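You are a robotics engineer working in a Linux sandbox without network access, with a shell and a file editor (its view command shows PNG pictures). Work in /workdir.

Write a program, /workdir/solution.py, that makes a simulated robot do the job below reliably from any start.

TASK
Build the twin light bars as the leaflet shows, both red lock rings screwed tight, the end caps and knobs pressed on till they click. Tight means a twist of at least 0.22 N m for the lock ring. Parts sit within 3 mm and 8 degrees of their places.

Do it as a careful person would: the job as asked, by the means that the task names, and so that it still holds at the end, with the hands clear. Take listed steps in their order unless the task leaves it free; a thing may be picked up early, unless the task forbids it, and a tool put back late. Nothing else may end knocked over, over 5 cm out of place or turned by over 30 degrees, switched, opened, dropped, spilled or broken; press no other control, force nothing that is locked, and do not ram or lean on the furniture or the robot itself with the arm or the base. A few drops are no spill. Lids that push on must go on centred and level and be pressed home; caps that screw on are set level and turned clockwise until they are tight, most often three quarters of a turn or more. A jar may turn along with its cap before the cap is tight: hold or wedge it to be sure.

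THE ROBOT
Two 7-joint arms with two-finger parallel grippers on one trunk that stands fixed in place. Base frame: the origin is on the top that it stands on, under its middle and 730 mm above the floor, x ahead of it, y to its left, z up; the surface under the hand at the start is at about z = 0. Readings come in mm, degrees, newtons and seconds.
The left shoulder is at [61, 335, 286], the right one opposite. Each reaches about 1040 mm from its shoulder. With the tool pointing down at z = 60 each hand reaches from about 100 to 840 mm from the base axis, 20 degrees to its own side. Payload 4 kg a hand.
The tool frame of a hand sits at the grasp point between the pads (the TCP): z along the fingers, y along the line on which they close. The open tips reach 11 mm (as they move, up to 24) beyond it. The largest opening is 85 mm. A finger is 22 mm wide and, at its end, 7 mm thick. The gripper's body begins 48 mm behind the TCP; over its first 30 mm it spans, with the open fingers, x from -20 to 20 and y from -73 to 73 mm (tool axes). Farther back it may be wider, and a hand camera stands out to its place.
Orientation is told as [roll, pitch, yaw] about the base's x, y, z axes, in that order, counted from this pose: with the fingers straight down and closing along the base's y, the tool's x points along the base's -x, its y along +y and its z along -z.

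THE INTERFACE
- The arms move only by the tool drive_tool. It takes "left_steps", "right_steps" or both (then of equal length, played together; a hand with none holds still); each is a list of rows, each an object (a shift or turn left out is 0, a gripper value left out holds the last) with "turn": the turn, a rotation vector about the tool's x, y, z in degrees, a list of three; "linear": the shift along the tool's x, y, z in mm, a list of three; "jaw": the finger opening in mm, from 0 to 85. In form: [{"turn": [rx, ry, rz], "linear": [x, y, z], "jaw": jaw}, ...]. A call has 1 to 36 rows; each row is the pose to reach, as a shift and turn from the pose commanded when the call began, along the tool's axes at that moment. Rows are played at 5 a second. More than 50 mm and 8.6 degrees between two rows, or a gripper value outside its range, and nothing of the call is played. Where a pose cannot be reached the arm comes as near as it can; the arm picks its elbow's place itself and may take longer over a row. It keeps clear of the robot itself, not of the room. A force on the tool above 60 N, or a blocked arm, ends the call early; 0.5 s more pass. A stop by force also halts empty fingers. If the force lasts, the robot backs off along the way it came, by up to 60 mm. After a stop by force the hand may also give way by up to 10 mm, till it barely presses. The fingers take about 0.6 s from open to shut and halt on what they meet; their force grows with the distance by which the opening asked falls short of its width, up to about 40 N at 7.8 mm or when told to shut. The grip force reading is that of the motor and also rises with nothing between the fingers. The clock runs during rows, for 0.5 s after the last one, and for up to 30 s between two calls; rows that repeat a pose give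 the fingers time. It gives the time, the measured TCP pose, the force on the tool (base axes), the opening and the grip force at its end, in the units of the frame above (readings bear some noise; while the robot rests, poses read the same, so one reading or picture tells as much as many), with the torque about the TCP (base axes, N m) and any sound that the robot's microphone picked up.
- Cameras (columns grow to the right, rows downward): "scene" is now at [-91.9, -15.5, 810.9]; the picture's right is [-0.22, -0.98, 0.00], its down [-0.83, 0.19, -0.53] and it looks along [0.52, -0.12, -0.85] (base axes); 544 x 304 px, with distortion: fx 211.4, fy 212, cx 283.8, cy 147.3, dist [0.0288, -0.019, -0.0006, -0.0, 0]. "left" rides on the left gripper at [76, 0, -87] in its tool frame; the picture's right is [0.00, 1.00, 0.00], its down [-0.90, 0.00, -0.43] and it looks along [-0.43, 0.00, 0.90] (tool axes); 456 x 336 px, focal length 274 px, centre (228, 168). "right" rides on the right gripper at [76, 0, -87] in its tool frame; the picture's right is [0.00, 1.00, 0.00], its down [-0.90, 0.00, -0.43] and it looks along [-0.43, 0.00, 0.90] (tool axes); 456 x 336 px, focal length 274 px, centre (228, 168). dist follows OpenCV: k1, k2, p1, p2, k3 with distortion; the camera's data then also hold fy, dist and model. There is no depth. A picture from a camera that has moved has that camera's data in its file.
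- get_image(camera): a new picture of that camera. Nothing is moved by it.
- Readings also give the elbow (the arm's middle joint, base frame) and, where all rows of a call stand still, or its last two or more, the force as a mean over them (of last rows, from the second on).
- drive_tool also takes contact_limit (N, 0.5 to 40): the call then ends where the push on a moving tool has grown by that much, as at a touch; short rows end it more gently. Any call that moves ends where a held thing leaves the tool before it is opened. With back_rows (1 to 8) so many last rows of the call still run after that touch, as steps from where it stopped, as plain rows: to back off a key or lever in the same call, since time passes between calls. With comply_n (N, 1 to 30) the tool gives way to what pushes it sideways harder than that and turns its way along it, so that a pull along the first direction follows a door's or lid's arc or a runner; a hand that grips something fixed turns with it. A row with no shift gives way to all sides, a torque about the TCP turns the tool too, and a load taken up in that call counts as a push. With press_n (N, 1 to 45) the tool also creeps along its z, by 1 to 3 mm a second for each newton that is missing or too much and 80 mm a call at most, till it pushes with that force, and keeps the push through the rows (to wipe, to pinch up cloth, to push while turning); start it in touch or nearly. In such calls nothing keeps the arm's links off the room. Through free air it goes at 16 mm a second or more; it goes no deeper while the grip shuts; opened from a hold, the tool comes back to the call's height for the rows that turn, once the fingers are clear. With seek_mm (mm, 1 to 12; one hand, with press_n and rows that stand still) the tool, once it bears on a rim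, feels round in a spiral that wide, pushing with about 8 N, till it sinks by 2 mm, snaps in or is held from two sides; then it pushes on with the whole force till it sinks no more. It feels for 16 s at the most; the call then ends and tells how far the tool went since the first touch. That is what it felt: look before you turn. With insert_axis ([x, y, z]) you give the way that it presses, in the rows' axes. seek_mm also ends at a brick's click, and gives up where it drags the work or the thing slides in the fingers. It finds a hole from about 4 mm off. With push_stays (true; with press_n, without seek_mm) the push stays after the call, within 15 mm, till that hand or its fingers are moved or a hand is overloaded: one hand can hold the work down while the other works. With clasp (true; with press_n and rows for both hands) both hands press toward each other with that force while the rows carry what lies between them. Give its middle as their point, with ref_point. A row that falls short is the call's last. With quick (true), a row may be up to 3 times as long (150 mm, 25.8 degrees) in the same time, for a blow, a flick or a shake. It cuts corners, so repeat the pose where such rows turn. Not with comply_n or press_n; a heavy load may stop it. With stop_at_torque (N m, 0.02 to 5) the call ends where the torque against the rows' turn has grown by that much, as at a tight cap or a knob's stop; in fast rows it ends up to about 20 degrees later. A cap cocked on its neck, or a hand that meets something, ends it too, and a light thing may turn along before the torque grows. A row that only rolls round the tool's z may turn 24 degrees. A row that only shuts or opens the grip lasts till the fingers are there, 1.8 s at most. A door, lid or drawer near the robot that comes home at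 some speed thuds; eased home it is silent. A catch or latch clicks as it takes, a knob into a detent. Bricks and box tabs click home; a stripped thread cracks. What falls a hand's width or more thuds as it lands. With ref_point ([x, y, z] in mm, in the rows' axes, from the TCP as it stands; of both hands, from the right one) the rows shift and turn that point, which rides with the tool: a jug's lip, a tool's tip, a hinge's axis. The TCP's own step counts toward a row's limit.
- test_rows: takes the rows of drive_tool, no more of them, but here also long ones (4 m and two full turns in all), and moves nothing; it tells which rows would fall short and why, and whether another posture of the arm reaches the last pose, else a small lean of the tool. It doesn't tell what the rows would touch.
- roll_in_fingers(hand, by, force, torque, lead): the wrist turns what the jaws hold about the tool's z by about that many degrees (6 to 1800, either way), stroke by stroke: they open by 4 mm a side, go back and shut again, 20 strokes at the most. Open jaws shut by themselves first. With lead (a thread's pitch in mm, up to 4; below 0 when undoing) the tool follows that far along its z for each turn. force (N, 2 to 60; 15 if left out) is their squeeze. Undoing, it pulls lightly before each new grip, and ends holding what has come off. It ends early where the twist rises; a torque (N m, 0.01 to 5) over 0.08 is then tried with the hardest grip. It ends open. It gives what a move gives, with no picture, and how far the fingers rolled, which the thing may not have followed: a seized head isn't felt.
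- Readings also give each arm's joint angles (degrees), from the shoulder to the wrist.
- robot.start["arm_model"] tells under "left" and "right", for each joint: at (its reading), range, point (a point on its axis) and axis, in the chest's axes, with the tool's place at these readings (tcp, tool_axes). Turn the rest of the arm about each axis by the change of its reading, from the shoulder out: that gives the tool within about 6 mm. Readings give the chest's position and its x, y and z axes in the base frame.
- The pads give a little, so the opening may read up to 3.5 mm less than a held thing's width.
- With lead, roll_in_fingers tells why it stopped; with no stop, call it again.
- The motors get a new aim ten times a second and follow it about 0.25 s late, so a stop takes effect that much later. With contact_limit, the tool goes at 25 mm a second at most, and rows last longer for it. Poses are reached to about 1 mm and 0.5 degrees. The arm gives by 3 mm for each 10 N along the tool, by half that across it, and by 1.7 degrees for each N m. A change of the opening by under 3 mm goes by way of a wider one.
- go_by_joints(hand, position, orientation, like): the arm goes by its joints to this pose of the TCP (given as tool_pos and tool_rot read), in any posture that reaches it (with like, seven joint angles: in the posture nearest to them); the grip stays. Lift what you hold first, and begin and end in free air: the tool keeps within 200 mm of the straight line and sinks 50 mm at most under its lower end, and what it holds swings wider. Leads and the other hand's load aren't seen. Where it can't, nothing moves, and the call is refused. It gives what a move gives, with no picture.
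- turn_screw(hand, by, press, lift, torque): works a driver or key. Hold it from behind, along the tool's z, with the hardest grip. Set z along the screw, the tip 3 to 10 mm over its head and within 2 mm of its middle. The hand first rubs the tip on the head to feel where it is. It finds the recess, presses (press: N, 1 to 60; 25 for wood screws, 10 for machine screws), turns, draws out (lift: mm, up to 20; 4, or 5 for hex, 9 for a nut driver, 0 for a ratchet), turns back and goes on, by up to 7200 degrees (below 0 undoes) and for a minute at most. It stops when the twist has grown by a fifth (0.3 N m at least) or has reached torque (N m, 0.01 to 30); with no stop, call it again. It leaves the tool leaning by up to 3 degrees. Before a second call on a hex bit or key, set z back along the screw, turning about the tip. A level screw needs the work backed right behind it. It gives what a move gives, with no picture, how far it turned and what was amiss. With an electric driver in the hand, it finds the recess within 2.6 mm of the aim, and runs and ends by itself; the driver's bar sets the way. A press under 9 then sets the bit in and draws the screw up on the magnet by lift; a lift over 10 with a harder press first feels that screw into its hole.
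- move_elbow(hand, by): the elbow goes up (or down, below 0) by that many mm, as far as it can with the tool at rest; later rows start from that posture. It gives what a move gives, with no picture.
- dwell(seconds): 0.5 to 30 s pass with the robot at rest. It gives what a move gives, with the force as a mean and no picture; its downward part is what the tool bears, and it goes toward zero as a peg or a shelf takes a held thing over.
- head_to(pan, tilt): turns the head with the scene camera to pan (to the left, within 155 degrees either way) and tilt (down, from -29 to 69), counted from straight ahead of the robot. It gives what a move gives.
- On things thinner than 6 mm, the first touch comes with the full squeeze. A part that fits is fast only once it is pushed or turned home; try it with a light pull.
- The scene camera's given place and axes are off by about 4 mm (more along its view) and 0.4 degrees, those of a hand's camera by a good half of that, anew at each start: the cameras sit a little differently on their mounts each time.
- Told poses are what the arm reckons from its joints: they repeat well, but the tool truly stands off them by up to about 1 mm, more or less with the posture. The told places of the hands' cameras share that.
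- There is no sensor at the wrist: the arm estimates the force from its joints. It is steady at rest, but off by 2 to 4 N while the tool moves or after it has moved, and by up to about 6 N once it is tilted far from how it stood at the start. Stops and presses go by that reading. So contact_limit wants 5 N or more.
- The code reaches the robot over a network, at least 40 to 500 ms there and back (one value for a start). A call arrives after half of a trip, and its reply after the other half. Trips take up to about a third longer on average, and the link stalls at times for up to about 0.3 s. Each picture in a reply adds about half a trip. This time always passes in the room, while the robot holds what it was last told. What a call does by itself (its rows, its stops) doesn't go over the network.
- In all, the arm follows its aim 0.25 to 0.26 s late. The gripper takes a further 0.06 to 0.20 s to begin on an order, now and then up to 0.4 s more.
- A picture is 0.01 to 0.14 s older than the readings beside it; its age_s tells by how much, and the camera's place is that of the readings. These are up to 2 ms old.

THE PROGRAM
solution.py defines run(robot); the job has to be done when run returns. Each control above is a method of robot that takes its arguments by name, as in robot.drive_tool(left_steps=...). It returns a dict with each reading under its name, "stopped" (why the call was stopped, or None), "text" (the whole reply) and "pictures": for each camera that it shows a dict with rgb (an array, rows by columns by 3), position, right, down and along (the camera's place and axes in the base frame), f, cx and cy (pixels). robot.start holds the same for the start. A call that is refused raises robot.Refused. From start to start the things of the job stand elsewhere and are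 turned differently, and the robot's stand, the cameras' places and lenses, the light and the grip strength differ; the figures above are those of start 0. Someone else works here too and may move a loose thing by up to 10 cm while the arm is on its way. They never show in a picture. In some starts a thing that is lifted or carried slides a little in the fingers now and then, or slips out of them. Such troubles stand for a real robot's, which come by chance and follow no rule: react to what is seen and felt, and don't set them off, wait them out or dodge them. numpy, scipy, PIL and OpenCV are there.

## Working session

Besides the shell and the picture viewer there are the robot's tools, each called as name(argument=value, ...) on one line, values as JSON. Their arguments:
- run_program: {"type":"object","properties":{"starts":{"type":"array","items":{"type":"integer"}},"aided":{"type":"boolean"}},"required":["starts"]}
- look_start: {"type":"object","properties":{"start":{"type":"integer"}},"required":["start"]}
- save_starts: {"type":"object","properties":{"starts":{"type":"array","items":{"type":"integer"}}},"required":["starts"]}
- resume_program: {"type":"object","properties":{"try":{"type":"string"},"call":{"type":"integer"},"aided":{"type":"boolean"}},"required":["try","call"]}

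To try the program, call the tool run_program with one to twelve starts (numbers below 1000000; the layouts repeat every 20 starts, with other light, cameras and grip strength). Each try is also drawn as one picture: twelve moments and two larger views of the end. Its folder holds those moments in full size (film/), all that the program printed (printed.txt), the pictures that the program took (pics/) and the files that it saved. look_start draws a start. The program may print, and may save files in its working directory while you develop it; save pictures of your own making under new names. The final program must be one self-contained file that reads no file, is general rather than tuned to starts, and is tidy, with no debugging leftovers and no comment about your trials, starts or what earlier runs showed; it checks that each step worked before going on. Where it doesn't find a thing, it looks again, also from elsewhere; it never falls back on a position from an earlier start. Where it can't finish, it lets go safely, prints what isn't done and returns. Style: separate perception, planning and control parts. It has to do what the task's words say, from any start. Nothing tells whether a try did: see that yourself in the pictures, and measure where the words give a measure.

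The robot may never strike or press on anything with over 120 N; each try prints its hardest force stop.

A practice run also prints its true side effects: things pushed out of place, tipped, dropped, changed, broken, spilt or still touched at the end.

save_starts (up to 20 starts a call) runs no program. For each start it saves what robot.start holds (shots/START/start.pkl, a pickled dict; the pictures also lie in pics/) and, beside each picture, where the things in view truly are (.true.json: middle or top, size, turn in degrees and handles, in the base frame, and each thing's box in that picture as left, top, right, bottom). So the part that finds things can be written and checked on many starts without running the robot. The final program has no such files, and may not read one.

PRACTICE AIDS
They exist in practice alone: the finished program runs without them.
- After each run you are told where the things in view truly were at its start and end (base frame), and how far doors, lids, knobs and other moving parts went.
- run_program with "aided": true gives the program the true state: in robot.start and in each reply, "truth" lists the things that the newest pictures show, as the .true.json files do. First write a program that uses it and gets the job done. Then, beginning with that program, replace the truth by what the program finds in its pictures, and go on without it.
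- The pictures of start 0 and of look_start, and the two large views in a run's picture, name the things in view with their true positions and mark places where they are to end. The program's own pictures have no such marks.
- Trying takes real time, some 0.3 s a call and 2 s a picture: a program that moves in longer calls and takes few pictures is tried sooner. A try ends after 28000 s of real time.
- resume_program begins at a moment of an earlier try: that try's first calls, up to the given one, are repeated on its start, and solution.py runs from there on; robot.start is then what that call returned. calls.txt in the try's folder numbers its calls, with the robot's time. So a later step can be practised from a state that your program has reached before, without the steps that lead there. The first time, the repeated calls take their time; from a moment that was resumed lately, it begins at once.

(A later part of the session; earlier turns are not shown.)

```bash
cd /workdir; sed -n 1,575p solution.py
```

```text
"""Builds the twin light bars: finds the kit, then fits its parts in the leaflet's order.

The file has four parts: the shapes of the kit and the hand, perception, planning
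and control. Lengths are in mm, angles in degrees, and poses are 4x4 matrices.
"""
from contextlib import suppress
from copy import copy
from dataclasses import dataclass, replace
from functools import lru_cache, partial
from itertools import combinations, product

import cv2
import numpy as np
from scipy import ndimage
from scipy.spatial.transform import Rotation

# =============================================================================
# Shapes
# =============================================================================


def pose_of(position=(0, 0, 0), turn=(0, 0, 0)):
    """The pose at a position, turned by a rotation vector."""
    pose = np.eye(4)
    pose[:3, :3] = cv2.Rodrigues(np.radians(np.asarray(turn, float)))[0]
    pose[:3, 3] = position
    return pose


def upright(x=0.0, y=0.0, z=0.0, yaw=0.0):
    return pose_of((x, y, z), (0, 0, yaw))


def shifted(pose, shift):
    return pose_of(shift) @ pose


def raised(pose, height):
    return shifted(pose, (0, 0, height))


def inverse(pose):
    return np.linalg.inv(pose)


def carry(pose, points):
    """Points given in a pose's frame, or in those of a stack of poses, in the frame outside."""
    return np.asarray(points, float) @ np.swapaxes(pose[..., :3, :3], -1, -2) + (
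        pose[:3, 3] if pose.ndim == 2 else pose[:, None, :3, 3])


def turn_of(pose):
    return Rotation.from_matrix(pose[:3, :3]).as_rotvec(degrees=True)


def yaw_of(pose):
    return np.degrees(np.arctan2(pose[1, 0], pose[0, 0]))


def lean_of(pose):
    """The angle between a pose's z axis and the vertical."""
    return np.degrees(np.arccos(np.clip(pose[2, 2], -1, 1)))


def wrapped(angle, period=360.0):
    return (angle + period / 2) % period - period / 2


def length(vectors):
    return np.linalg.norm(vectors, axis=-1)


def angle_between(a, b):
    return np.degrees(np.arccos(np.clip(((a[:3, :3] * b[:3, :3]).sum() - 1) / 2, -1, 1)))


def turned_about(point, turn):
    """The motion that turns by a rotation vector about a point."""
    return pose_of(point, turn) @ pose_of(np.negative(point))


def apart(a, b):
    """The level distance between two poses."""
    return length(a[:2, 3] - b[:2, 3])


def circle(radius, z, at=(0, 0)):
    count = 36 if radius > 8 else 12
    angles = np.arange(count) * 2 * np.pi / count
    radius = radius / np.sqrt(np.cos(np.pi / count))
    return np.c_[at[0] + radius * np.cos(angles), at[1] + radius * np.sin(angles), np.full(count, z)]


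def rectangle(size_x, size_y, z, at=(0, 0)):
    corners = np.array([[1, -1], [1, 1], [-1, 1], [-1, -1]]) * [size_x / 2, size_y / 2]
    return np.c_[corners + at, np.full(4, z)]


def square(size, z, at=(0, 0)):
    return rectangle(size, size, z, at)


class Solid:
    """A convex body, lofted through level outlines from the lowest to the highest."""

    def __init__(self, *outlines):
        self.outlines = np.array(outlines, float)
        self.corners = self.outlines.reshape(-1, 3)
        lower, upper = self.outlines[:-1], self.outlines[1:]
        sides = np.cross(np.roll(lower, -1, axis=1) - lower, upper - lower)
        self.sides = sides / length(sides)[..., None]
        self.normals = np.vstack([self.sides.reshape(-1, 3), [[0, 0, -1], [0, 0, 1]]])
        anchors = np.vstack([lower.reshape(-1, 3), lower[0, :1], upper[-1, :1]])
        self.offsets = (self.normals * anchors).sum(1)

    def edges(self):
        """Yields each edge's two ends and the normals of the two faces that meet there."""
        count = self.outlines.shape[1]
        flat = np.tile([0.0, 0, 1], (1, count, 1))
        faces = np.concatenate([-flat, self.sides, flat])
        for level, i in product(range(len(self.outlines)), range(count)):
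            ring = self.outlines[level]
            yield ring[i], ring[(i + 1) % count], faces[level, i], faces[level + 1, i]
            if level:
                yield self.outlines[level - 1, i], ring[i], faces[level, i - 1], faces[level, i]

    def contains(self, points):
        return (points @ self.normals.T < self.offsets).all(-1)

    def hides(self, points, eye):
        """Which of the points this body hides from the eye."""
        outside = points @ self.normals.T - self.offsets + 0.1
        rate = (eye - points) @ self.normals.T
        crossing = -outside / np.where(np.abs(rate) < 1e-9, 1e-9, rate)
        enter = np.where(rate < 0, crossing, 0).max(1)
        leave = np.where(rate >= 0, crossing, 1).min(1)
        return enter < leave


class Shape:
    """Solids and flat marks, with points sampled along all their edges.

    A mark shows from the side from which it runs anticlockwise. An edge shows
    within the outline where its faces meet at the crease angle or more.
    """

    def __init__(self, solids, marks=(), crease=72, marks_only=False):
        self.solids, self.marks = list(solids), list(marks)
        self.corners = np.vstack([solid.corners for solid in self.solids])
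        edges = [] if marks_only else [edge for solid in self.solids for edge in solid.edges()]
        for mark in self.marks:
            face = np.cross(mark[1] - mark[0], mark[2] - mark[1])
            edges += [(a, b, face, (0, 0, 0)) for a, b in zip(mark, np.roll(mark, -1, 0))]
        samples = []
        for start, end, face_a, face_b in edges:
            size = length(end - start)
            count = 1 if size < 3.2 else int(min(size, 2.2 * np.sqrt(size)))
            for share in (np.arange(count) + 0.8) / (count + 0.6):
                samples.append((start + share * (end - start), (end - start) / size, face_a, face_b))
        self.points, self.tangents, self.face_a, self.face_b = np.array(samples).transpose(1, 0, 2)
        self.sharp = (self.face_a * self.face_b).sum(1) < np.cos(np.radians(crease))

    def visible_edges(self, eye):
        """The points and directions of the outline and the creases that the eye sees."""
        sight = eye - self.points
        front_a, front_b = (self.face_a * sight).sum(1) > 0, (self.face_b * sight).sum(1) > 0
        index = np.flatnonzero((front_a != front_b) | (front_a & self.sharp))
        for solid in self.solids:
            index = index[~solid.hides(self.points[index], eye)]
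        return self.points[index], self.tangents[index]

    def placed(self, pose):
        solids = [Solid(*carry(pose, solid.outlines)) for solid in self.solids]
        return Shape(solids, [carry(pose, mark) for mark in self.marks])

    def __add__(self, other):
        return Shape(self.solids + other.solids, self.marks + other.marks)


def turned_body(*profile, at=(0, 0)):
    return Solid(*(circle(radius, z, at) for radius, z in profile))


def square_body(*profile, at=(0, 0)):
    return Solid(*(square(size, z, at) for size, z in profile))


def box(xs, ys, zs):
    return np.array(list(product(xs, ys, zs)), float)


def wire_points(hulls):
    """Points along the lines between the corners of each hull."""
    pairs = [pair for hull in hulls for pair in combinations(hull, 2)]
    return np.vstack([np.linspace(a, b, int(length(a - b) / 5) + 2) for a, b in pairs])


@dataclass(eq=False)
class Kind:
    """A sort of part. Its frame lies in the middle of its base, with z up as it is fitted."""
    name: str
    shape: Shape
    patches: list  # (colour, points) that tell it from other things, the most telling first
    clarity: float  # the score that it reaches at least where it is plainly seen
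    symmetry: int = 0  # the turn about z after which it is the same; 0 where it is round
    width: float = 0  # between the pads, in the usual grip
    grip_height: float = 0  # of the TCP over the base, in the usual grip
    holds: tuple = ()  # (height, yaw, width) of all places where it can be pinched across its axis
    entry: float = 0  # how far it goes down from the top of its peg or well
    clicks: bool = False

    @property
    def height(self):
        return self.shape.corners[:, 2].max()

    @property
    def middle(self):
        return np.array([0, 0, self.height / 2])

    @property
    def anchor(self):
        """The middle of its most telling patch."""
        return self.patches[0][1].mean(0)

    @property
    def extent(self):
        """How far it reaches from its anchor."""
        return length(self.shape.corners - self.anchor).max()


def dots(radius, *heights, at=(0, 0)):
    return np.vstack([circle(1, z) * (radius, radius, 1) + (*at, 0) for z in heights])


STUDS = ((-95, 0), (95, 0))
BLUE_SHAFT, WHITE_SHAFT, WELL = (-28, -25), (28, -25), (0, 17)
DECK = 28
PEG = Shape([square_body((7.8, 14), (7.8, 23.6), (5.2, 26))], crease=15)

PLINTH = Kind(
    "plinth",
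    Shape([Solid(rectangle(259, 89.2, 1.4), rectangle(259, 89.2, 26.7), rectangle(256.4, 86.6, DECK))]
          + [turned_body((13.65, DECK), (13.65, 39.8), at=at) for at in STUDS]
          + [square_body((5.9, 39.8), (5.9, 45.3), (3.6, 47), at=at) for at in STUDS]
          + [turned_body((3, DECK), (3, 37.5), (2, 39), at=at) for at in (BLUE_SHAFT, WHITE_SHAFT)],
          [circle(12.7, DECK, BLUE_SHAFT), circle(12.7, DECK, WHITE_SHAFT), rectangle(56.6, 36.6, DECK, WELL)]),
    [("blue", dots(8, DECK, at=BLUE_SHAFT))]
    + [("dark", dots(3, DECK, at=corner[:2])) for corner in rectangle(236, 68, DECK)]
    + [("pale", dots(8, DECK, at=WHITE_SHAFT))],
    clarity=0.2, symmetry=360)
BATTERY = Kind(
    "battery pack",
    Shape([Solid(rectangle(51, 31, 0), rectangle(56, 36, 2.8), rectangle(56, 36, 28.7), rectangle(53.4, 33.4, 30))],
          [rectangle(2.5, 20, 30, (x, 0)) for x in (-10, 10)]),
    [("yellow", box((-24, -15, 15, 24), (-14, 0, 14), (4, 26)))],
    clarity=0.55, symmetry=360, width=36, grip_height=41, entry=16,
    holds=tuple((z, yaw, 56 if yaw % 180 else 36) for z in (8, 15, 22) for yaw in (0, 90, 180, 270)))
WHITE_KNOB = Kind(
    "white knob",
    Shape([turned_body((9.9, 0), (9.9, 14.8), (8.8, 16))], [circle(3.1, 0)[::-1]]),
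    [("white", dots(5, 12))],
    clarity=0.48, width=19.6, grip_height=27, entry=10, clicks=True, holds=((1.5, 0, 19.6), (14.5, 0, 19.6)))
BLUE_KNOB = replace(WHITE_KNOB, name="blue knob", patches=[("blue", dots(7, 3, 13))], clarity=0.58)
ADAPTER = Kind(
    "foot adapter",
    Shape([turned_body((12.9, 0), (12.9, 3.1)), turned_body((10.5, 3.1), (10.5, 12.6), (9.4, 14)), *PEG.solids]),
    [("brass", dots(2.5, 18, 23)), ("pale", dots(9, 12))],
    clarity=0.4, symmetry=90, width=20.8, grip_height=28.5, entry=7, holds=((3, 0, 25.8),))
RING = Kind(
    "lock ring",
    Shape([turned_body((18.8, 0), (18.8, 16))], [circle(10.8, 16), circle(13.8, 0)[::-1]]),
    [("red", dots(16, 3, 13))],
    clarity=0.48, width=37.6, grip_height=25, entry=35, holds=((1, 0, 37.6), (8, 0, 37.6), (15, 0, 37.6)))
STICK = Kind(
    "light stick",
    Shape([turned_body((14, 0), (14, 16)), square_body((15.2, 16), (15.2, 91.6), (11.2, 95.8)),
           square_body((7.8, 95.8), (7.8, 105.6), (5.2, 108))]),
    [("brass", dots(2.5, 103)), ("black", dots(11, 11)), ("pale", dots(5, 35, 75))],
    clarity=0.36, symmetry=90, width=15.2, grip_height=95, entry=12, holds=((8, 0, 28), (55, 0, 15.2), (80, 0, 15.2)))
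TUBE = Kind(
    "diffuser tube",
    Shape([turned_body((14, 0), (14, 78.5))], [circle(11, 78.5), circle(11, 0)[::-1]]),
    [("sky", dots(12, *np.linspace(3, 75.5, 6))[::2])],
    clarity=0.45, width=27.6, grip_height=75, entry=92, holds=((15, 0, 27.6), (39, 0, 27.6), (63, 0, 27.6)))
CAP = Kind(
    "end cap",
    Shape([turned_body((14, 0), (14, 16), (11, 19))], [circle(5.7, 0)[::-1]]),
    [("black", dots(10, 4, 14))],
    clarity=0.55, width=27.6, grip_height=27, entry=12, clicks=True, holds=((1, 0, 27.6), (8, 0, 27.6), (15, 0, 27.6)))
KINDS = (STICK, TUBE, BATTERY, RING, ADAPTER, CAP, BLUE_KNOB, WHITE_KNOB)


@dataclass(eq=False)
class Part:
    kind: Kind
    pose: np.ndarray

    def placed(self, pose):
        return Part(self.kind, pose @ self.pose)

    def hulls(self):
        return [carry(self.pose, solid.corners) for solid in self.kind.shape.solids]

    @property
    def middle(self):
        return carry(self.pose, self.kind.middle)

    @property
    def points(self):
        return carry(self.pose, self.kind.shape.points)

    @property
    def stands(self):
        """Whether it is upright on the table."""
        return lean_of(self.pose) < 9 and abs(self.pose[2, 3]) < 3.5


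@dataclass(eq=False)
class Load(Part):
    """A part in the fingers, with its pose in the tool's frame and its width between the pads."""
    width: float


# Every part in its place on the plinth, in the leaflet's order.
TOWER = ((ADAPTER, 40), (RING, 31.2), (STICK, 54), (TUBE, 70), (STICK, 150), (TUBE, 166), (CAP, 246))
SEATS = [Part(BATTERY, upright(*WELL, 12.3)),
         Part(WHITE_KNOB, upright(*WHITE_SHAFT, 29)),
         Part(BLUE_KNOB, upright(*BLUE_SHAFT, 29)),
         *(Part(kind, upright(*at, z)) for kind, z in TOWER for at in STUDS)]
THREAD_LENGTH, THREAD_LEAD, TIGHT_TWIST = 5.6, 2.0, 0.22
SEATED = 3.5

COLUMNS, COLUMN_RADIUS = np.array([(60, 330), (0, 0), (60, -330)]), 62
DOWN = np.diag([-1.0, 1, -1, 1])
CAMERA_MOUNT = pose_of((75.7, 0, -86.7), (0, -25.49, 0)) @ upright(yaw=90)
WIDE_OPEN = 85


def tip_reach(opening):
    """How far the fingertips stand beyond the TCP at this opening."""
    return np.interp(opening, (0, 20, 40, 60, 75, 85), (24.2, 23.8, 22.2, 18.8, 14.8, 11))


@lru_cache
def finger_hulls(opening):
    """The corners, in the tool's frame, of the fingertips and of the links behind them."""
    inner, tip = min(opening, WIDE_OPEN) / 2, tip_reach(opening)
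    profiles = ((11, ((inner, tip), (inner + 8.5, tip), (inner + 13, tip - 42), (inner, tip - 42))),
                (15, ((inner + 3, tip - 37), (inner + 32, tip - 44), (68, tip - 100), (40, tip - 104))),
                (20, ((inner, tip - 47), (inner + 12, tip - 50), (32, -75), (0, -75))))
    return np.array([[(x, side * y, z) for x in (-half, half) for y, z in profile]
                     for half, profile in profiles for side in (1, -1)])


@lru_cache
def hand_points(opening):
    """Points over the fingers, the cameras and the wrist, in the tool's frame."""
    housings = [box((63, 97), (-14, 14), (-114, -84)), box((36, 70), (-5, 5), (-125, -103)),
                box((-55, -30), (-19, 19), (-120, -84)), box((36, 70), (-46, 46), (-175, -146))]
    wrist = [circle(38 if z > -215 else 48, z) for z in range(-100, -340, -10)] + [circle(28, -100)]
    return np.unique(np.round(np.vstack([wire_points([*finger_hulls(opening), *housings]), *wrist])), axis=0)


# =============================================================================
# Perception
# =============================================================================

# Each colour's bounds, as logarithms, in brightness, brightness over the surroundings, red over green, green over blue.
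COLOURS = {
    "red": ((-3, -3, 0.55, 0.1), (1, 3, 1.4, 0.6)),
    "yellow": ((-3, -3, 0.1, 0.5), (1, 3, 0.32, 1.3)),
    "brass": ((-1.3, -3, 0.03, 0.18), (1, 3, 0.3, 0.9)),
    "blue": ((-3, -3, -0.8, -0.9), (1, 3, -0.25, -0.33)),
    "sky": ((-3, -3, -0.25, -0.3), (1, 3, -0.06, -0.06)),
    "dark": ((-4, -3, -0.1, -0.12), (-0.42, 0.3, 0.1, 0.1)),
    "black": ((-4, -3, -0.1, -0.12), (-0.42, -0.1, 0.1, 0.1)),
    "white": ((-0.5, 0.06, -0.06, -0.06), (2, 3, 0.06, 0.08)),
    "pale": ((-0.55, -3, -0.08, -0.1), (2, 3, 0.1, 0.22)),
}
COLOUR_BLUR = (0.2, 0.08, 0.05, 0.08)
FAINT_EDGE, PLAIN_EDGE = 0.02, 0.12
LEAST_SUPPORT = 0.35


def sample(image, pixels):
    """Bilinear values of an image at an array of (column, row) places."""
    shape = pixels.shape[:-1] + image.shape[2:]
    if pixels.size == 0:
        return np.zeros(shape)
    grid = pixels.reshape(len(pixels), -1, 2).astype(np.float32)
    return cv2.remap(image, grid, None, cv2.INTER_LINEAR, borderMode=cv2.BORDER_CONSTANT).reshape(shape)


class View:
    """A hand camera's picture, with the poses of the camera and the tool."""

    def __init__(self, picture, mount, opening):
        self.rgb = np.ascontiguousarray(picture["rgb"], np.uint8)
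        self.focal = picture["f"]
        self.centre = np.array([picture["cx"], picture["cy"]]) - 0.5
        told = np.eye(4)
        told[:3] = np.transpose([picture[key] for key in ("right", "down", "along", "position")])
        self.tool = told @ inverse(CAMERA_MOUNT)
        self.pose = self.tool @ mount
        self.clear = np.zeros(self.rgb.shape[:2], np.float32)
        self.clear[3:-3, 3:-3] = 1
        self.clear[self.silhouette(carry(self.tool, finger_hulls(opening)), 2)] = 0
        self.cache = {}

    def tone(self, gamma):
        return (self.rgb / np.float32(np.percentile(self.rgb[::3, ::3], 70))) ** gamma

    def detail(self):
        """The picture without its broad shades."""
        tone = self.tone(0.5)
        return cv2.GaussianBlur(tone, (0, 0), 0.9) - cv2.GaussianBlur(tone, (0, 0), 3)

    def slopes(self):
        """How the colour changes along the rows and along the columns."""
        if "slopes" not in self.cache:
            tone = cv2.transform(cv2.GaussianBlur(self.tone(0.7), (0, 0), 0.7), 2 * np.eye(3) - 1 / 3)
            self.cache["slopes"] = [cv2.Scharr(tone, -1, dx, 1 - dx) / 32 for dx in (1, 0)]
        return self.cache["slopes"]

    def tints(self):
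        """The picture in the terms of COLOURS, with the table taken as grey."""
        grey = cv2.transform(self.rgb, np.full((1, 3), 1 / 3))
        low, high = np.percentile(grey[::3, ::3], (55, 90))
        table = np.float32(np.median(self.rgb[(grey >= low) & (grey <= high)], axis=0))
        red, green, blue = cv2.split(np.log(cv2.GaussianBlur(self.rgb / table, (0, 0), 0.7) + 0.05))
        around = cv2.medianBlur(grey, 2 * int(28 * self.focal / max(self.pose[2, 3], 80)) + 1)
        bright = (red + green + blue) / 3
        return bright, bright - np.log(around / table.mean() + 0.05), red - green, green - blue

    def paint(self, colour):
        """How well each pixel shows a colour, from 0 to 255."""
        if colour not in self.cache:
            tints = self.tints()
            for name, bounds in COLOURS.items():
                within = [np.minimum(tint - low, high - tint) / blur
                          for tint, low, high, blur in zip(tints, *bounds, COLOUR_BLUR)]
                self.cache[name] = np.uint8(255 * np.clip(np.min(within, axis=0) + 0.5, 0, 1))
        return self.cache[colour]

    def likeness(self, colour, pixels):
        """How well these pixels show a colour (0 to 1), and whether they show anything."""
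        shown = sample(self.clear, pixels)
        return np.array([sample(self.paint(colour), pixels) * shown / 255, shown])

    def pixels(self, in_camera):
        return self.centre + self.focal * in_camera[..., :2] / np.maximum(in_camera[..., 2:], 5)

    def project(self, points):
        return self.pixels(carry(inverse(self.pose), points))

    def on_level(self, pixels, z):
        """Where the rays through these pixels meet the level z."""
        flat = (np.asarray(pixels, float) - self.centre) / self.focal
        rays = flat @ self.pose[:3, :2].T + self.pose[:3, 2]
        return self.pose[:3, 3] + rays * (z - self.pose[2, 3]) / np.minimum(rays[..., 2:], -1e-3)

    def borrow(self, other, image, z):
        """An image of another view as this view would see it if everything lay at the level z."""
        size = self.clear.shape[::-1]
        frame = np.float32(list(product((0, size[0]), (0, size[1]))))
        warp = cv2.getPerspectiveTransform(np.float32(other.project(self.on_level(frame, z))), frame)
        return cv2.warpPerspective(image, warp, size)

    def silhouette(self, hulls, margin):
        mask = np.zeros(self.rgb.shape[:2], np.uint8)
        for corners in hulls:
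            outline = cv2.convexHull(np.round(self.project(corners) * 8).astype(np.int32))
            cv2.fillConvexPoly(mask, outline, 1, shift=3)
        return cv2.dilate(mask, np.ones((2 * margin + 1,) * 2, np.uint8)) > 0

    def without(self, hulls, margin=2):
        """This view, with what these bodies hide left out."""
        view = copy(self)
        view.clear = self.clear * ~self.silhouette(hulls, margin)
        return view

    def changed_since(self, earlier):
        """This view, with colours only where it differs from an earlier one from the same place."""
        now, then = self.detail(), self.borrow(earlier, earlier.detail(), DECK)
        unlike, busy = (cv2.blur(np.abs(image).sum(2), (5, 5)) for image in (now - then, then))
        changed = cv2.dilate(np.uint8(unlike > 0.05 + 0.6 * busy), np.ones((11, 11), np.uint8))
        view = copy(self)
        view.cache = {colour: self.paint(colour) * changed for colour in COLOURS}
        return view

    def contrast(self, pixels, normals):
        """How fast the colour changes along the normals."""
        return length(sum(sample(slope, pixels) * normals[..., i, None] for i, slope in enumerate(self.slopes())))

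    def outline(self, shape, in_camera):
        """A shape's visible edge points, with their pixels and their normals in the picture."""
        points, tangents = shape.visible_edges(inverse(in_camera)[:3, 3])
        pixels = self.pixels(carry(in_camera, points))
        along = self.pixels(carry(in_camera, points + 0.1 * tangents)) - pixels
        return points, pixels, along[:, ::-1] * [1, -1] / (length(along)[:, None] + 1e-9)

    def match(self, shape, in_camera, reach):
        """Pairs a shape's edge points with the picture's edges within so many pixels."""
        points, pixels, normals = self.outline(shape, in_camera)
        shown = sample(self.clear, pixels) > 0.99
        steps = np.arange(-reach - 0.5, reach + 0.6, 0.5)
        profile = self.contrast(pixels[:, None] + steps[:, None] * normals[:, None], normals[:, None])
        profile = ndimage.gaussian_filter1d(profile, 0.8, axis=1, mode="nearest")
        before, middle, after = profile[:, :-2], profile[:, 1:-1], profile[:, 2:]
        peaks = middle * ((middle >= before) & (middle > after))
        appeal = np.sqrt(peaks) * np.exp(-0.5 * (steps[1:-1] / reach) ** 2)
        best = np.arange(len(points)), appeal.argmax(1)
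        bend = np.maximum(2 * middle[best] - before[best] - after[best], 1e-6)
        offsets = steps[1:-1][best[1]] + 0.25 * np.clip((after[best] - before[best]) / bend, -1, 1)
        weights = np.clip((peaks[best] - FAINT_EDGE) / (PLAIN_EDGE - FAINT_EDGE), 0, 1)
        return points[shown], (pixels + offsets[:, None] * normals)[shown], normals[shown], weights[shown]


@dataclass
class Fit:
    """How a shape lies on the edges of some pictures."""
    values: np.ndarray = None
    support: float = 0.0  # the share of its edge points that the pictures bear out
    count: int = 0  # of its edge points in the pictures
    pose: np.ndarray = None
    colour: float = 1.0  # how well the pictures show its colours there

    @property
    def score(self):
        return self.support * np.sqrt(self.colour)

    @property
    def evidence(self):
        """Grows with each edge that is borne out, and shrinks with each that is missing."""
        return (self.support - LEAST_SUPPORT) * self.count * np.sqrt(self.colour)


def fit_edges(views, shape, in_camera, spread, reaches=(4, 3, 2, 2, 1.5, 1.5)):
    """Finds the values for which in_camera(values, view) lays a shape on the pictures' edges.

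    The values start at zero and are expected within their spread.
    """
    spread = np.asarray(spread, float)
    values = np.zeros(len(spread))
    for reach in reaches:
        pairs = [view.match(shape, in_camera(values, view), reach) for view in views]
        strength = np.concatenate([[]] + [pair[3] for pair in pairs])
        if len(strength) < 12:
            return Fit(values)

        def misses(trial):
            return np.concatenate([((view.pixels(carry(in_camera(trial, view), points)) - found) * normals).sum(1)
                                   for view, (points, found, normals, _) in zip(views, pairs)])

        miss = misses(values)
        slope = np.transpose([(misses(values + step) - miss) / 0.01 for step in 0.01 * np.eye(len(values))])
        for _ in range(4):
            weight = strength / (1 + (miss / (0.35 * reach)) ** 2)
            stiffness = slope.T * weight @ slope + np.diag(spread ** -2)
            step = -np.linalg.solve(stiffness, slope.T * weight @ miss + values / spread ** 2)
            values, miss = values + step, miss + slope @ step
    return Fit(values, np.mean(np.sqrt(strength) * np.exp(-0.5 * (miss / 0.7) ** 2)), len(strength))


def fit_pose(views, shape, pose, spread, pivot=None, **options):
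    """Refines a pose along and about those axes of a pivot frame (its own if none is given) that have a spread."""
    pivot = pose if pivot is None else pivot
    spread, in_pivot = np.asarray(spread, float), inverse(pivot) @ pose
    axes = np.eye(6)[spread > 0]

    def moved(values):
        change = values @ axes
        return pivot @ pose_of(change[:3], change[3:]) @ in_pivot

    fit = fit_edges(views, shape, lambda values, view: inverse(view.pose) @ moved(values), axes @ spread, **options)
```

```bash
cd /workdir; sed -n 575,1095p solution.py
```

```text
    fit = fit_edges(views, shape, lambda values, view: inverse(view.pose) @ moved(values), axes @ spread, **options)
    return replace(fit, pose=moved(fit.values))


CELL, BARE = 2.5, -50.0
CORNER = np.array([-60.0, -620])
GRID = CORNER + CELL * np.indices((336, 496)).transpose(1, 2, 0)
NUDGES = np.array(list(product(range(-12, 13, 2), range(-12, 13, 2), [0])))
LEVELS = (8, 16, 26, 36, 48, 62, 80, 103, 132, 160, 185, 210, 235, 260)


def likely_spots(views, patch, levels, ceiling=np.inf, grid=GRID):
    """The places under a ceiling where the pictures agree on a lone patch of a colour, from the best down."""
    colour, points = patch
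    size = np.clip(length(points[:, :2] - points[:, :2].mean(0)).mean(), 3, 15) / CELL
    levels, scores = [z for z in levels if z < np.max(ceiling)] or levels[:1], []
    for z in levels:
        level = np.dstack([grid, np.full(grid.shape[:2], z)])
        votes, shown = sum(view.likeness(colour, view.project(level)) for view in views)
        share = votes / (shown + 0.5)
        lone = cv2.GaussianBlur(share, (0, 0), size) - cv2.GaussianBlur(share, (0, 0), 3 * size)
        scores.append(lone * (z < ceiling))
    score = np.max(scores, axis=0)
    peaks = (score == ndimage.maximum_filter(score, 7)) & (score > 0.02)
    spots = np.c_[grid[peaks], np.take(levels, np.argmax(scores, axis=0)[peaks])]
    return list(spots[np.argsort(-score[peaks])])


def colour_match(views, kind, poses):
    """For each pose, how well the pictures show the kind's colours there."""
    shares = []
    for colour, points in kind.patches:
        places = carry(np.array(poses), points)
        votes, shown = sum(view.likeness(colour, view.project(places)) for view in views).mean(2)
        shares.append((votes + 0.001) / (shown + 0.05))
    return np.prod(shares, axis=0) ** (1 / len(shares))


def showing(views, part, share=0.5):
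    """The views that show at least this share of a part."""
    return [view for view in views if sample(view.clear, view.project(part.points)).mean() >= share]


def fit_part(views, part, spread, reaches):
    """Refines a part's pose along the base's axes and about its middle, and weighs its colours there."""
    fit = fit_pose(views, part.kind.shape, part.pose, spread, pose_of(part.middle), reaches=reaches)
    return replace(fit, colour=colour_match(views, part.kind, [fit.pose])[0]) if views else fit


def guesses(views, part, yaws):
    """Poses near a part's, shifted on the level and turned by one of the yaws, that show its colours."""
    kind = part.kind
    poses = np.array([turned_about(carry(part.pose, kind.anchor), (0, 0, yaw)) @ part.pose for yaw in yaws])
    best = poses[colour_match(views, kind, poses).argmax()]
    matches = colour_match(views, kind, [shifted(best, nudge) for nudge in NUDGES])
    if matches.max() < 0.25:
        return []
    poses = shifted(poses, NUDGES[matches > 0.95 * matches.max()].mean(0))
    matches = colour_match(views, kind, poses)
    starts = np.roll(np.arange(len(poses)), -matches.argmax())[::1 if kind.extent > 150 else 8]
    return list(poses[starts[matches[starts] >= 0.7 * matches.max()]])


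def settle(views, part, play=360):
    """Fits of a part as it rests, near where it is thought to be and with its yaw within the play."""
    period = min(part.kind.symmetry if part.stands else 360, play)
    poses = [part.pose] + guesses(views, part, np.arange(-period / 2, period / 2 + 0.1, 3))
    views = showing(views, Part(part.kind, poses[-1]))
    spread = (3, 3, 0, 0, 0, 10 if period else 0)
    return [fit_part(views, Part(part.kind, pose), spread, (5, 3, 2, 2)) for pose in poses]


def best_of(fits):
    return max(fits, key=lambda fit: fit.score, default=Fit())


def search(views, kind, count):
    """Fits of a kind standing on the table, from the best down."""
    spots = likely_spots(views, kind.patches[0], kind.anchor[2:])[:count + 6]
    fits = [best_of(settle(views, Part(kind, pose_of(spot - kind.anchor)))) for spot in spots]
    return sorted(fits, key=lambda fit: -fit.score)


@lru_cache
def tumbled(kind):
    """All ways in which a part may lie, with its anchor at the origin."""
    rolls = (0, 90) if kind.symmetry == 360 else (0,)
    return np.array([upright(yaw=yaw) @ pose_of(turn=(0, tilt, 0)) @ upright(yaw=roll) @ pose_of(-kind.anchor)
                     for yaw, tilt, roll in product(np.arange(0, 360, 7.5), np.arange(0, 181, 7.5), rolls)])


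def tumbled_guesses(views, kind, spot):
    """Unlike poses in any orientation that show a kind's colours around a spot, from the likeliest down."""
    poses = shifted(tumbled(kind), spot)
    for stride in (10, 10, 6, 4, 4):
        nudges = stride * np.vstack([np.eye(3), -np.eye(3), np.zeros(3)])
        matches = np.array([colour_match(views, kind, shifted(poses, nudge)) for nudge in nudges])
        pulls = (matches / matches.max(0)) ** 20
        poses[:, :3, 3] += (pulls / pulls.sum(0)).T @ nudges
        lowest = poses[:, 2, 3] + (poses[:, 2, :3] @ kind.shape.corners.T).min(1)
        gap = lowest - DECK * (lowest > DECK - 8)
        poses[:, 2, 3] -= gap * (gap < 12)
    lies_flat = np.abs(np.sin(2 * np.arccos(poses[:, 2, 2].clip(-1, 1)))) < 0.1
    rank = colour_match(views, kind, poses) * (1 + 0.1 * lies_flat)
    landmarks = carry(poses, kind.shape.corners if kind.symmetry == 360 else box([0], [0], (-kind.extent, kind.extent)))
    chosen, least = [], max(0.5 * rank.max(), 0.2)
    while len(chosen) < 40 and rank.max() > least:
        chosen.append(rank.argmax())
        rank[length(landmarks - landmarks[chosen[-1]]).max(1) < 9] = 0
    return poses[chosen]


def fit_tumbled(views, kind, poses):
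    """Fits a part freely from each of the poses, then tries the best of them the other ways up."""
    def refine(pose, turn=0):
        part = Part(kind, pose @ turned_about(kind.middle, (turn, 0, 0)))
        return fit_part(views, part, (4, 4, 4, 10, 10, 10), (6, 4, 3, 2, 2, 1.5))

    best = max(map(refine, poses), key=lambda fit: fit.evidence)
    best = max((refine(best.pose, turn) for turn in (0, 90, 180, 270)), key=lambda fit: fit.evidence)
    if not kind.shape.marks:
        return best
    marks = Shape(kind.shape.solids, kind.shape.marks, marks_only=True)
    return max(best, refine(best.pose, 180),
               key=lambda fit: fit_pose(views, marks, fit.pose, (0.3, 0.3, 0.3, 0, 0, 0), reaches=(1.5, 1.5)).evidence)


def raised_points(views):
    """Points on whatever stands up from the table, by stereo between pictures from nearby places."""
    first, details = views[0], [view.detail() for view in views]
    levels = first.pose[2, 3] * (1 - 1 / np.arange(0.96, 3.6, 0.02))
    costs = np.zeros((len(levels), *first.clear.shape), np.float32)
    for cost, level in zip(costs, levels):
        for view, detail in zip(views[1:], details[1:]):
            unlike = cv2.absdiff(first.borrow(view, detail, level), details[0])
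            hidden = 1 - first.clear * first.borrow(view, view.clear, level)
            cost += cv2.blur(cv2.transform(unlike, np.ones((1, 3))) + 10 * hidden, (5, 5))
    best = np.array([row.argmin(0) for row in costs.swapaxes(0, 1)])
    least, shared = costs.min(0), costs[0] < 3
    for number, cost in enumerate(costs):
        cost[abs(best - number) <= 4] = np.inf
    sure = (least + 0.01 < 0.6 * costs.min(0)) & shared & (levels[best] > 8)
    index = np.where(sure, best, -1).astype(np.int16)
    cv2.filterSpeckles(index, -1, 25, 1)
    return first.on_level(np.argwhere(index >= 0)[:, ::-1], levels[index[index >= 0]][:, None])


def shows_label(view, battery):
    """Whether a dark line of print runs along the battery's side that faces -y."""
    side = carry(battery, np.stack(np.meshgrid(np.arange(-20, 21), [-18], np.arange(10, 27, 0.5)), -1)[0])
    profile = np.log(sample(view.rgb, view.project(side))[..., 1].mean(0) + 1)
    above, below = np.maximum.accumulate(profile[::-1])[::-1], np.maximum.accumulate(profile)
    return (np.minimum(above, below) - profile).max() > 0.05


def follow_load(view, load):
    """Refines the pose of a part between the pads, and tells whether it still sits as it was gripped."""
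    pads = view.tool @ pose_of((0, 0, 15))
    fit = fit_pose([view], load.kind.shape, view.tool @ load.pose, (1, 0, 0.3, 0, 0.2, 0), pads)
    if fit.support < 0.75 * load.kind.clarity:
        return False
    load.pose = inverse(view.tool) @ fit.pose
    return True


def cells_of(points):
    cells = np.round((points[..., :2] - CORNER) / CELL).astype(np.int32)
    return np.clip(cells, 0, np.array(GRID.shape[:2]) - 1)


def disc(radius):
    reach = int(radius / CELL)
    return np.uint8(length(np.indices((2 * reach + 1,) * 2).T - reach) <= reach + 0.3)


def stamp(heights, hull, height):
    """Sets the cells under a convex hull to a height."""
    cv2.fillConvexPoly(heights, cv2.convexHull(np.int32(cells_of(hull)[:, ::-1])), float(height))


def hulls_of(parts):
    return [hull for part in parts for hull in part.hulls()]


def heights_of(parts):
    """A map of how high the parts stand."""
    heights = np.full(GRID.shape[:2], BARE, np.float32)
    for hull in sorted(hulls_of(parts), key=lambda hull: hull[:, 2].max()):
        stamp(heights, hull, hull[:, 2].max())
    return heights


def shape_of(parts):
    shapes = [part.kind.shape.placed(part.pose) for part in parts]
    return sum(shapes[1:], shapes[0])


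def unblocked(view, target, others):
    """A view without whatever of the others stands between the camera and the target."""
    core = (0.8 * target.points + 0.2 * target.middle)[::3]
    hulls = []
    for other in others:
        points, eye = (carry(inverse(other.pose), place) for place in (core, view.pose[:3, 3]))
        hulls += [carry(other.pose, solid.corners) for solid in other.kind.shape.solids
                  if other is not target and solid.hides(points, eye).any() and not solid.contains(points).any()]
    return view.without(hulls)


class Bench:
    """What is known of the table: the plinth, the parts on and around it, and the heights of all else."""

    def __init__(self):
        self.plinth = None
        self.fitted, self.loose = [], []
        self.clutter = heights_of([])
        self.work_area = np.zeros(GRID.shape[:2], np.uint8)
        self.last_seen = {}

    def built(self):
        return [self.plinth] + [seat.placed(self.plinth.pose) for seat in self.fitted] if self.plinth else []

    def known(self):
        return self.built() + self.loose

    def assembly(self):
        """The plinth and everything that is fitted to it, as one part."""
        return Part(replace(PLINTH, shape=shape_of([Part(PLINTH, np.eye(4))] + self.fitted)), self.plinth.pose)

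    def below(self, seat):
        """The fitted parts that this seat stands on."""
        return [other for other in self.fitted if apart(other.pose, seat.pose) < 1]

    def lacking(self, kind):
        """How many parts of a kind are neither fitted nor known to be loose."""
        return sum(part.kind is kind for part in SEATS) - sum(part.kind is kind for part in self.fitted + self.loose)

    def forget(self, part):
        """Takes a part off the list of the loose ones, and keeps its place as one to look for it."""
        self.last_seen[part.kind] = part.middle
        if part in self.loose:
            self.loose.remove(part)

    def ceiling(self, kind):
        """A map of how high a stray part may reach; it isn't sought far away, among other things or on the robot."""
        near = CELL * ndimage.distance_transform_edt(self.work_area == 0) < 160
        heaps, _ = ndimage.label(cv2.morphologyEx(np.uint8(self.clutter > 0), cv2.MORPH_CLOSE, disc(40)))
        foreign = (heaps > 0) & (np.bincount(heaps.ravel())[heaps] > (80 / CELL) ** 2)
        free = ~foreign & (length(GRID[:, :, None] - COLUMNS).min(2) > COLUMN_RADIUS - 10)
        return (cv2.dilate(heights_of(self.known()), disc(10)).clip(0) + kind.height + 11) * (near & free)

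    # ---- From views of the whole table

    def find_plinth(self, rounds):
        """Finds the bare plinth in the best of some rounds of pictures, and tells whether it did."""
        best = best_of(fit for views in rounds for fit in search(views, PLINTH, 0))
        self.plinth = Part(PLINTH, best.pose) if best.score > PLINTH.clarity else None
        return self.plinth is not None

    def calibrate(self, views):
        """Gives the camera's true place on the hand, from views of the bare plinth from several sides."""
        def mount(values):
            return CAMERA_MOUNT @ pose_of(values[:3], values[3:6])

        def plinth(values):
            return self.plinth.pose @ upright(values[6], values[7], 0, values[8])

        fit = fit_edges(views, PLINTH.shape, lambda values, view: inverse(view.tool @ mount(values)) @ plinth(values),
                        (3, 3, 4, 0.5, 0.5, 0.5, 5, 5, 3), reaches=(8, 8, 6, 4, 3, 2, 2, 1.5, 1.5))
        if fit.support < 0.5:
            return None
        self.plinth.pose = plinth(fit.values)
        return mount(fit.values)

    def take_stock(self, views):
        """Finds the parts that stand on the table, the tall ones first as they may hide the others."""
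        self.loose = []
        for kind in KINDS:
            for fit in search([view.without(hulls_of(self.known()), 1) for view in views], kind, self.lacking(kind)):
                alone = all(apart(fit.pose, part.pose) > 18 for part in self.loose)
                if self.lacking(kind) and fit.score > kind.clarity and alone:
                    self.loose.append(Part(kind, fit.pose))
        stamp(self.work_area, np.vstack(hulls_of(self.known())), 1)

    def map_clutter(self, rounds):
        """Takes the heights of everything that is no part of the kit."""
        for first, *others in zip(*rounds):
            points = raised_points([first.without(hulls_of(self.known()), 6), *others])
            np.maximum.at(self.clutter, tuple(cells_of(points).T), points[:, 2])
        self.clutter = cv2.morphologyEx(self.clutter, cv2.MORPH_CLOSE, disc(20))

    def review(self, views):
        """Follows the plinth if it was moved, and forgets the loose parts that are no longer in their places."""
        whole = self.assembly()
        fit = best_of(settle(views, whole, play=12))
        if fit.score < 2 * PLINTH.clarity:
            fit = best_of([fit] + search(views, whole.kind, 0))
        if fit.score > 1.5 * PLINTH.clarity:
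            self.plinth.pose = fit.pose
        for part in list(self.loose):
            seeing = [unblocked(view, part, self.known()) for view in showing(views, part)]
            fit = fit_part(seeing, part, (1, 1, 0, 0, 0, 0), (3, 2, 2))
            if fit.score < 0.85 * part.kind.clarity or not part.stands:
                self.forget(part)

    def suspects(self, views, first_views, kind):
        """Places to look closely for a missing part: where its colours have appeared, and where it may stand."""
        views = [view.without(hulls_of(self.known()[1:]), 1) for view in views]
        changes = [view.changed_since(first) for view, first in zip(views, first_views)]
        ceiling = self.ceiling(kind)
        rankings = [likely_spots(changes, patch, LEVELS, ceiling) for patch in kind.patches]
        spots = [spots[rank] for rank in range(self.lacking(kind) + 2) for spots in rankings if rank < len(spots)]
        spots += [Part(kind, fit.pose).middle for fit in search(views, kind, 0)
                  if fit.score > 0.7 * kind.clarity and ceiling[tuple(cells_of(fit.pose[:3, 3]))]]
        for spot in (self.last_seen.get(kind, self.plinth.middle), self.plinth.middle):
            spots.append(np.append(spot[:2], max(ceiling[tuple(cells_of(spot))] - kind.height, 10)))
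        return [spot for i, spot in enumerate(spots) if all(length(spot - other) > 30 for other in spots[:i])]

    # ---- From close views

    def overlap(self, part):
        """The share of a supposed part that lies within things already known; the battery may lie in its well."""
        if part.kind is BATTERY:
            return 0
        points = carry(part.pose, np.vstack([points for _, points in part.kind.patches]))
        inside = [solid.contains(carry(inverse(other.pose), points))
                  for other in self.known() for solid in other.kind.shape.solids]
        return np.any(inside, axis=0).mean()

    def rests(self, part):
        """Whether a supposed part comes down to the table or to something known."""
        under = cv2.dilate(heights_of(self.known()), disc(5))[tuple(cells_of(part.points).T)]
        return -5 < part.points[:, 2].min() < max(under.max(), 0) + 5

    def identify(self, views, kind, spot):
        """Looks for a part that lies in any way near a spot, and lists it as loose if it is there."""
        reach = int((45 + kind.extent) / CELL)
        window = tuple(slice(max(cell - reach, 0), cell + reach) for cell in cells_of(spot))
        for place in likely_spots(views, kind.patches[0], LEVELS, self.ceiling(kind)[window], GRID[window])[:4]:
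            poses = tumbled_guesses(views, kind, place)
            if len(poses) == 0 or self.overlap(Part(kind, poses[0])) > 0.6:
                continue
            fit = fit_tumbled([unblocked(view, Part(kind, poses[0]), self.known()) for view in views], kind, poses)
            part = Part(kind, fit.pose)
            if kind is TUBE and lean_of(part.pose) > 90:
                part.pose = part.pose @ turned_about(kind.middle, (180, 0, 0))
            plausible = self.overlap(part) < 0.3 and self.rests(part) and len(showing(views, part)) > 1
            if plausible and fit.score > 0.75 * kind.clarity:
                if part.stands:
                    part.pose = upright(*part.middle[:2], 0, yaw_of(part.pose))
                for hull in part.hulls():
                    stamp(self.clutter, hull, BARE)
                self.loose.append(part)
                return True
        return False

    def locate(self, view, part):
        """Brings a loose part's pose up to date, and tells how well it is seen: from 1 up, plainly."""
        fits = settle([unblocked(view, part, self.known())], part, play=90 if part.stands else 6)
        fit = max(fits, key=lambda fit: fit.support * (3 + fit.colour))
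        plainness = fit.support / (0.8 * part.kind.clarity)
        if part.kind is ADAPTER and part.stands:
            peg = fit_pose([view], PEG, fit.pose, (0.5, 0.5, 0, 0, 0, 8), reaches=(2, 2, 1.5, 1.5, 1.5))
            fit.pose = upright(*fit.pose[:3, 3], yaw_of(peg.pose))
        if plainness > 1:
            part.pose = fit.pose
        return plainness

    def follow_plinth(self, view):
        """Brings the plinth's pose up to date, and tells whether it is seen."""
        view = unblocked(view, self.plinth, self.loose)
        fit = fit_pose([view], self.assembly().kind.shape, self.plinth.pose, (3, 3, 0, 0, 0, 1))
        if fit.support > LEAST_SUPPORT:
            self.plinth.pose = fit.pose
        return fit.support > LEAST_SUPPORT

    def sight(self, view, seat):
        """Where a seat is, by the plinth and by the parts right under it; None if the plinth isn't seen."""
        if not self.follow_plinth(view):
            return None
        if not self.below(seat):
            return self.plinth.pose @ seat.pose
        fit = fit_pose([unblocked(view, self.plinth, self.loose)], shape_of(self.below(seat)[-2:]), self.plinth.pose,
                       (1, 1, 0, 0, 0, 0), reaches=(3, 2, 1.5, 1.5))
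        return (fit if fit.support > LEAST_SUPPORT else self.plinth).pose @ seat.pose

    def check_seat(self, view, seat):
        """Lists a part as fitted or not by whether it is seen on its seat, and gives the gap under it."""
        kind, place = seat.kind, self.plinth.pose @ seat.pose
        best = max((fit_part([view], Part(kind, raised(place, gap)), (0.3, 0.3, 3, 0, 0, 0), (4, 3, 2, 2, 1.5))
                    for gap in (0, 5, 10)), key=lambda fit: fit.support)
        seen = best.support > LEAST_SUPPORT and best.score > 0.6 * kind.clarity
        gap = best.pose[2, 3] - place[2, 3] if seen else np.inf
        if seat in self.fitted:
            self.fitted.remove(seat)
            self.forget(Part(kind, place))
        if gap < SEATED + (THREAD_LENGTH if kind is RING else kind.entry * kind.clicks):
            self.fitted.append(seat)
        return gap


# =============================================================================
# Planning
# =============================================================================

SIDES = {"left": 1, "right": -1}
SHOULDER = np.array([60.0, 330, 286])
UPPER_ARM, FOREARM, WRIST_TO_TCP = 421.0, 314.5, 309.5

# Tool poses (x, y, z, yaw, tilt) of the left arm; the right arm's are their mirror images.
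LOOKOUTS = ((340, 270, 310, 125, -10), (290, 40, 310, 140, -10), (400, 170, 310, 80, 0), (440, 210, 310, 25, 0),
            (330, 80, 310, 0, 0), (440, 60, 380, 10, -25), (430, 390, 380, 15, -25))
STEREO_STEPS = ((0, 0), (45, 0), (0, -45))
PARKED, PARKED_JOINTS = (380, 470, 370, 120, 0), [-88, 21, -88, 90, 21, 89, 60]


def tool_pose(x, y, z, yaw, tilt=0.0):
    """The tool pointing down, then tilted about its closing line (camera upward)."""
    return upright(x, y, z, yaw) @ pose_of(turn=(0, tilt, 0)) @ DOWN


def own_side(side, x, y, z, yaw, tilt):
    return tool_pose(x, SIDES[side] * y, z, SIDES[side] * yaw, tilt)


def shoulder_of(side):
    return SHOULDER * (1, SIDES[side], 1)


def wrist_of(tool):
    return tool[:3, 3] - WRIST_TO_TCP * tool[:3, 2]


def straightened(tool, elbow):
    """The tool swung about the wrist, part of the way toward the forearm's line and never lower."""
    forearm = wrist_of(tool) - elbow
    swung = turned_about(wrist_of(tool), 45 * np.cross(tool[:3, 2], forearm / length(forearm))) @ tool
    return raised(swung, max(tool[2, 3] - swung[2, 3], 0))


class Posture:
    """An arm with its elbow up and its tool at a pose."""

    def __init__(self, side, tool):
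        self.wrist = wrist_of(tool)
        line = self.wrist - shoulder_of(side)
        self.span = length(line)
        line /= self.span
        level = length(line[:2])
        ahead = np.array([line[0], line[1], 0]) / level
        self.bearing = np.degrees(np.arccos(ahead[0]))
        self.out = SIDES[side] * np.array([-ahead[1], ahead[0], 0])
        self.up = (0, 0, level) - line[2] * ahead
        span = min(max(self.span, 150), 730)
        along = (UPPER_ARM ** 2 - FOREARM ** 2 + span ** 2) / (2 * span)
        upper_arm = along * line + np.sqrt(UPPER_ARM ** 2 - along ** 2) * self.up
        self.elbow = shoulder_of(side) + upper_arm
        self.lead = upper_arm @ ahead  # near zero, the shoulder may flip over
        forearm = (self.wrist - self.elbow) / length(self.wrist - self.elbow)
        in_tool = forearm @ tool[:3, :3]
        inward = forearm[2] * ahead - (0, 0, forearm @ ahead)
        self.bend, self.roll, self.twist = np.degrees(np.arctan2(
            (length(in_tool[:2]), -SIDES[side] * in_tool[1], tool[:3, 2] @ self.out),
            (in_tool[2], in_tool[0], tool[:3, 2] @ inward)))

    def swivel(self, elbow):
        """The angle by which an elbow has swung outward from the raised one."""
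        return np.degrees(np.arctan2((elbow - self.wrist) @ self.out, (elbow - self.wrist) @ self.up))

    def strain(self):
        """A cost for how near the arm is to its limits; infinite beyond them."""
        used = np.array([(self.span - 660) / 60, (300 - self.span) / 45, (90 - self.lead) / 130, (self.bend - 98) / 16,
                         (20 - self.bend) / 21, (abs(self.roll) - 120) / 48, (abs(self.twist) - 90) / 50,
                         (self.bearing - 95) / 30]).clip(0)
        return 2 * used @ used + self.span / 1000 + abs(self.roll) / 500 if used.max() < 1 else np.inf

    def forearm_points(self):
        return (np.linspace(self.wrist, self.elbow, 8)[:, None] + dots(45, -25)).reshape(-1, 3)


def lean_and_yaw(tool):
    """Splits a tool's orientation into a turn about the vertical and a lean after it."""
    axis = np.cross(tool[:3, 2], (0, 0, 1))
    lean = axis / (length(axis) + 1e-12) * lean_of(tool @ DOWN)
    return lean, yaw_of(pose_of(turn=-lean) @ tool @ DOWN)


def line_between(start, goal, stride, full_turns=0):
    """Poses from start to goal, at most a stride and a row's turn apart."""
    (lean, yaw), (end_lean, end_yaw) = lean_and_yaw(start), lean_and_yaw(goal)
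    shift, turn = goal[:3, 3] - start[:3, 3], wrapped(end_yaw - yaw) + 360 * full_turns
    count = int(max(length(shift) / stride, (abs(turn) + length(end_lean - lean)) / 8.3)) + 1
    return [pose_of(start[:3, 3] + share * shift, lean + share * (end_lean - lean))
            @ upright(yaw=yaw + share * turn) @ DOWN for share in np.arange(1, count + 1) / count]


def route_between(side, start, goal):
    """A way to the goal that keeps the wrist off its stops and goes round the arm's own column."""
    def end_roll(poses):
        return abs(np.unwrap([Posture(side, pose).roll for pose in poses], period=360)[-1])

    def radial(pose):
        return (wrist_of(pose) - shoulder_of(side)) * (1, 1, 0)

    least = min(length(radial(start)), length(radial(goal)), 380)
    routes = [[start] + [shifted(pose, radial(pose) * max(least / length(radial(pose)) - 1, 0))
                         for pose in line_between(start, goal, 32, turns)] for turns in (0, 1, -1)]
    return min(routes, key=lambda route: end_roll(route) + len(route))


class Terrain:
    """The heights of all obstacles, grown by a series of margins."""
    MARGINS = (-5, -2.5, 0, 2.5, 5, 7.5, 10, 15)
    COSTS = np.array([np.inf, 100, 42, 18, 8, 3.5, 1.5, 0.5])
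    OVER_ALL_PARTS = DECK + STICK.height + 8

    def __init__(self, clutter, parts):
        self.heights = np.maximum(heights_of(parts), clutter)
        self.layers = np.dstack([(cv2.dilate if margin > 0 else cv2.erode)(self.heights, disc(abs(margin))) + margin
                                 for margin in self.MARGINS])

    def overlaps(self, points):
```

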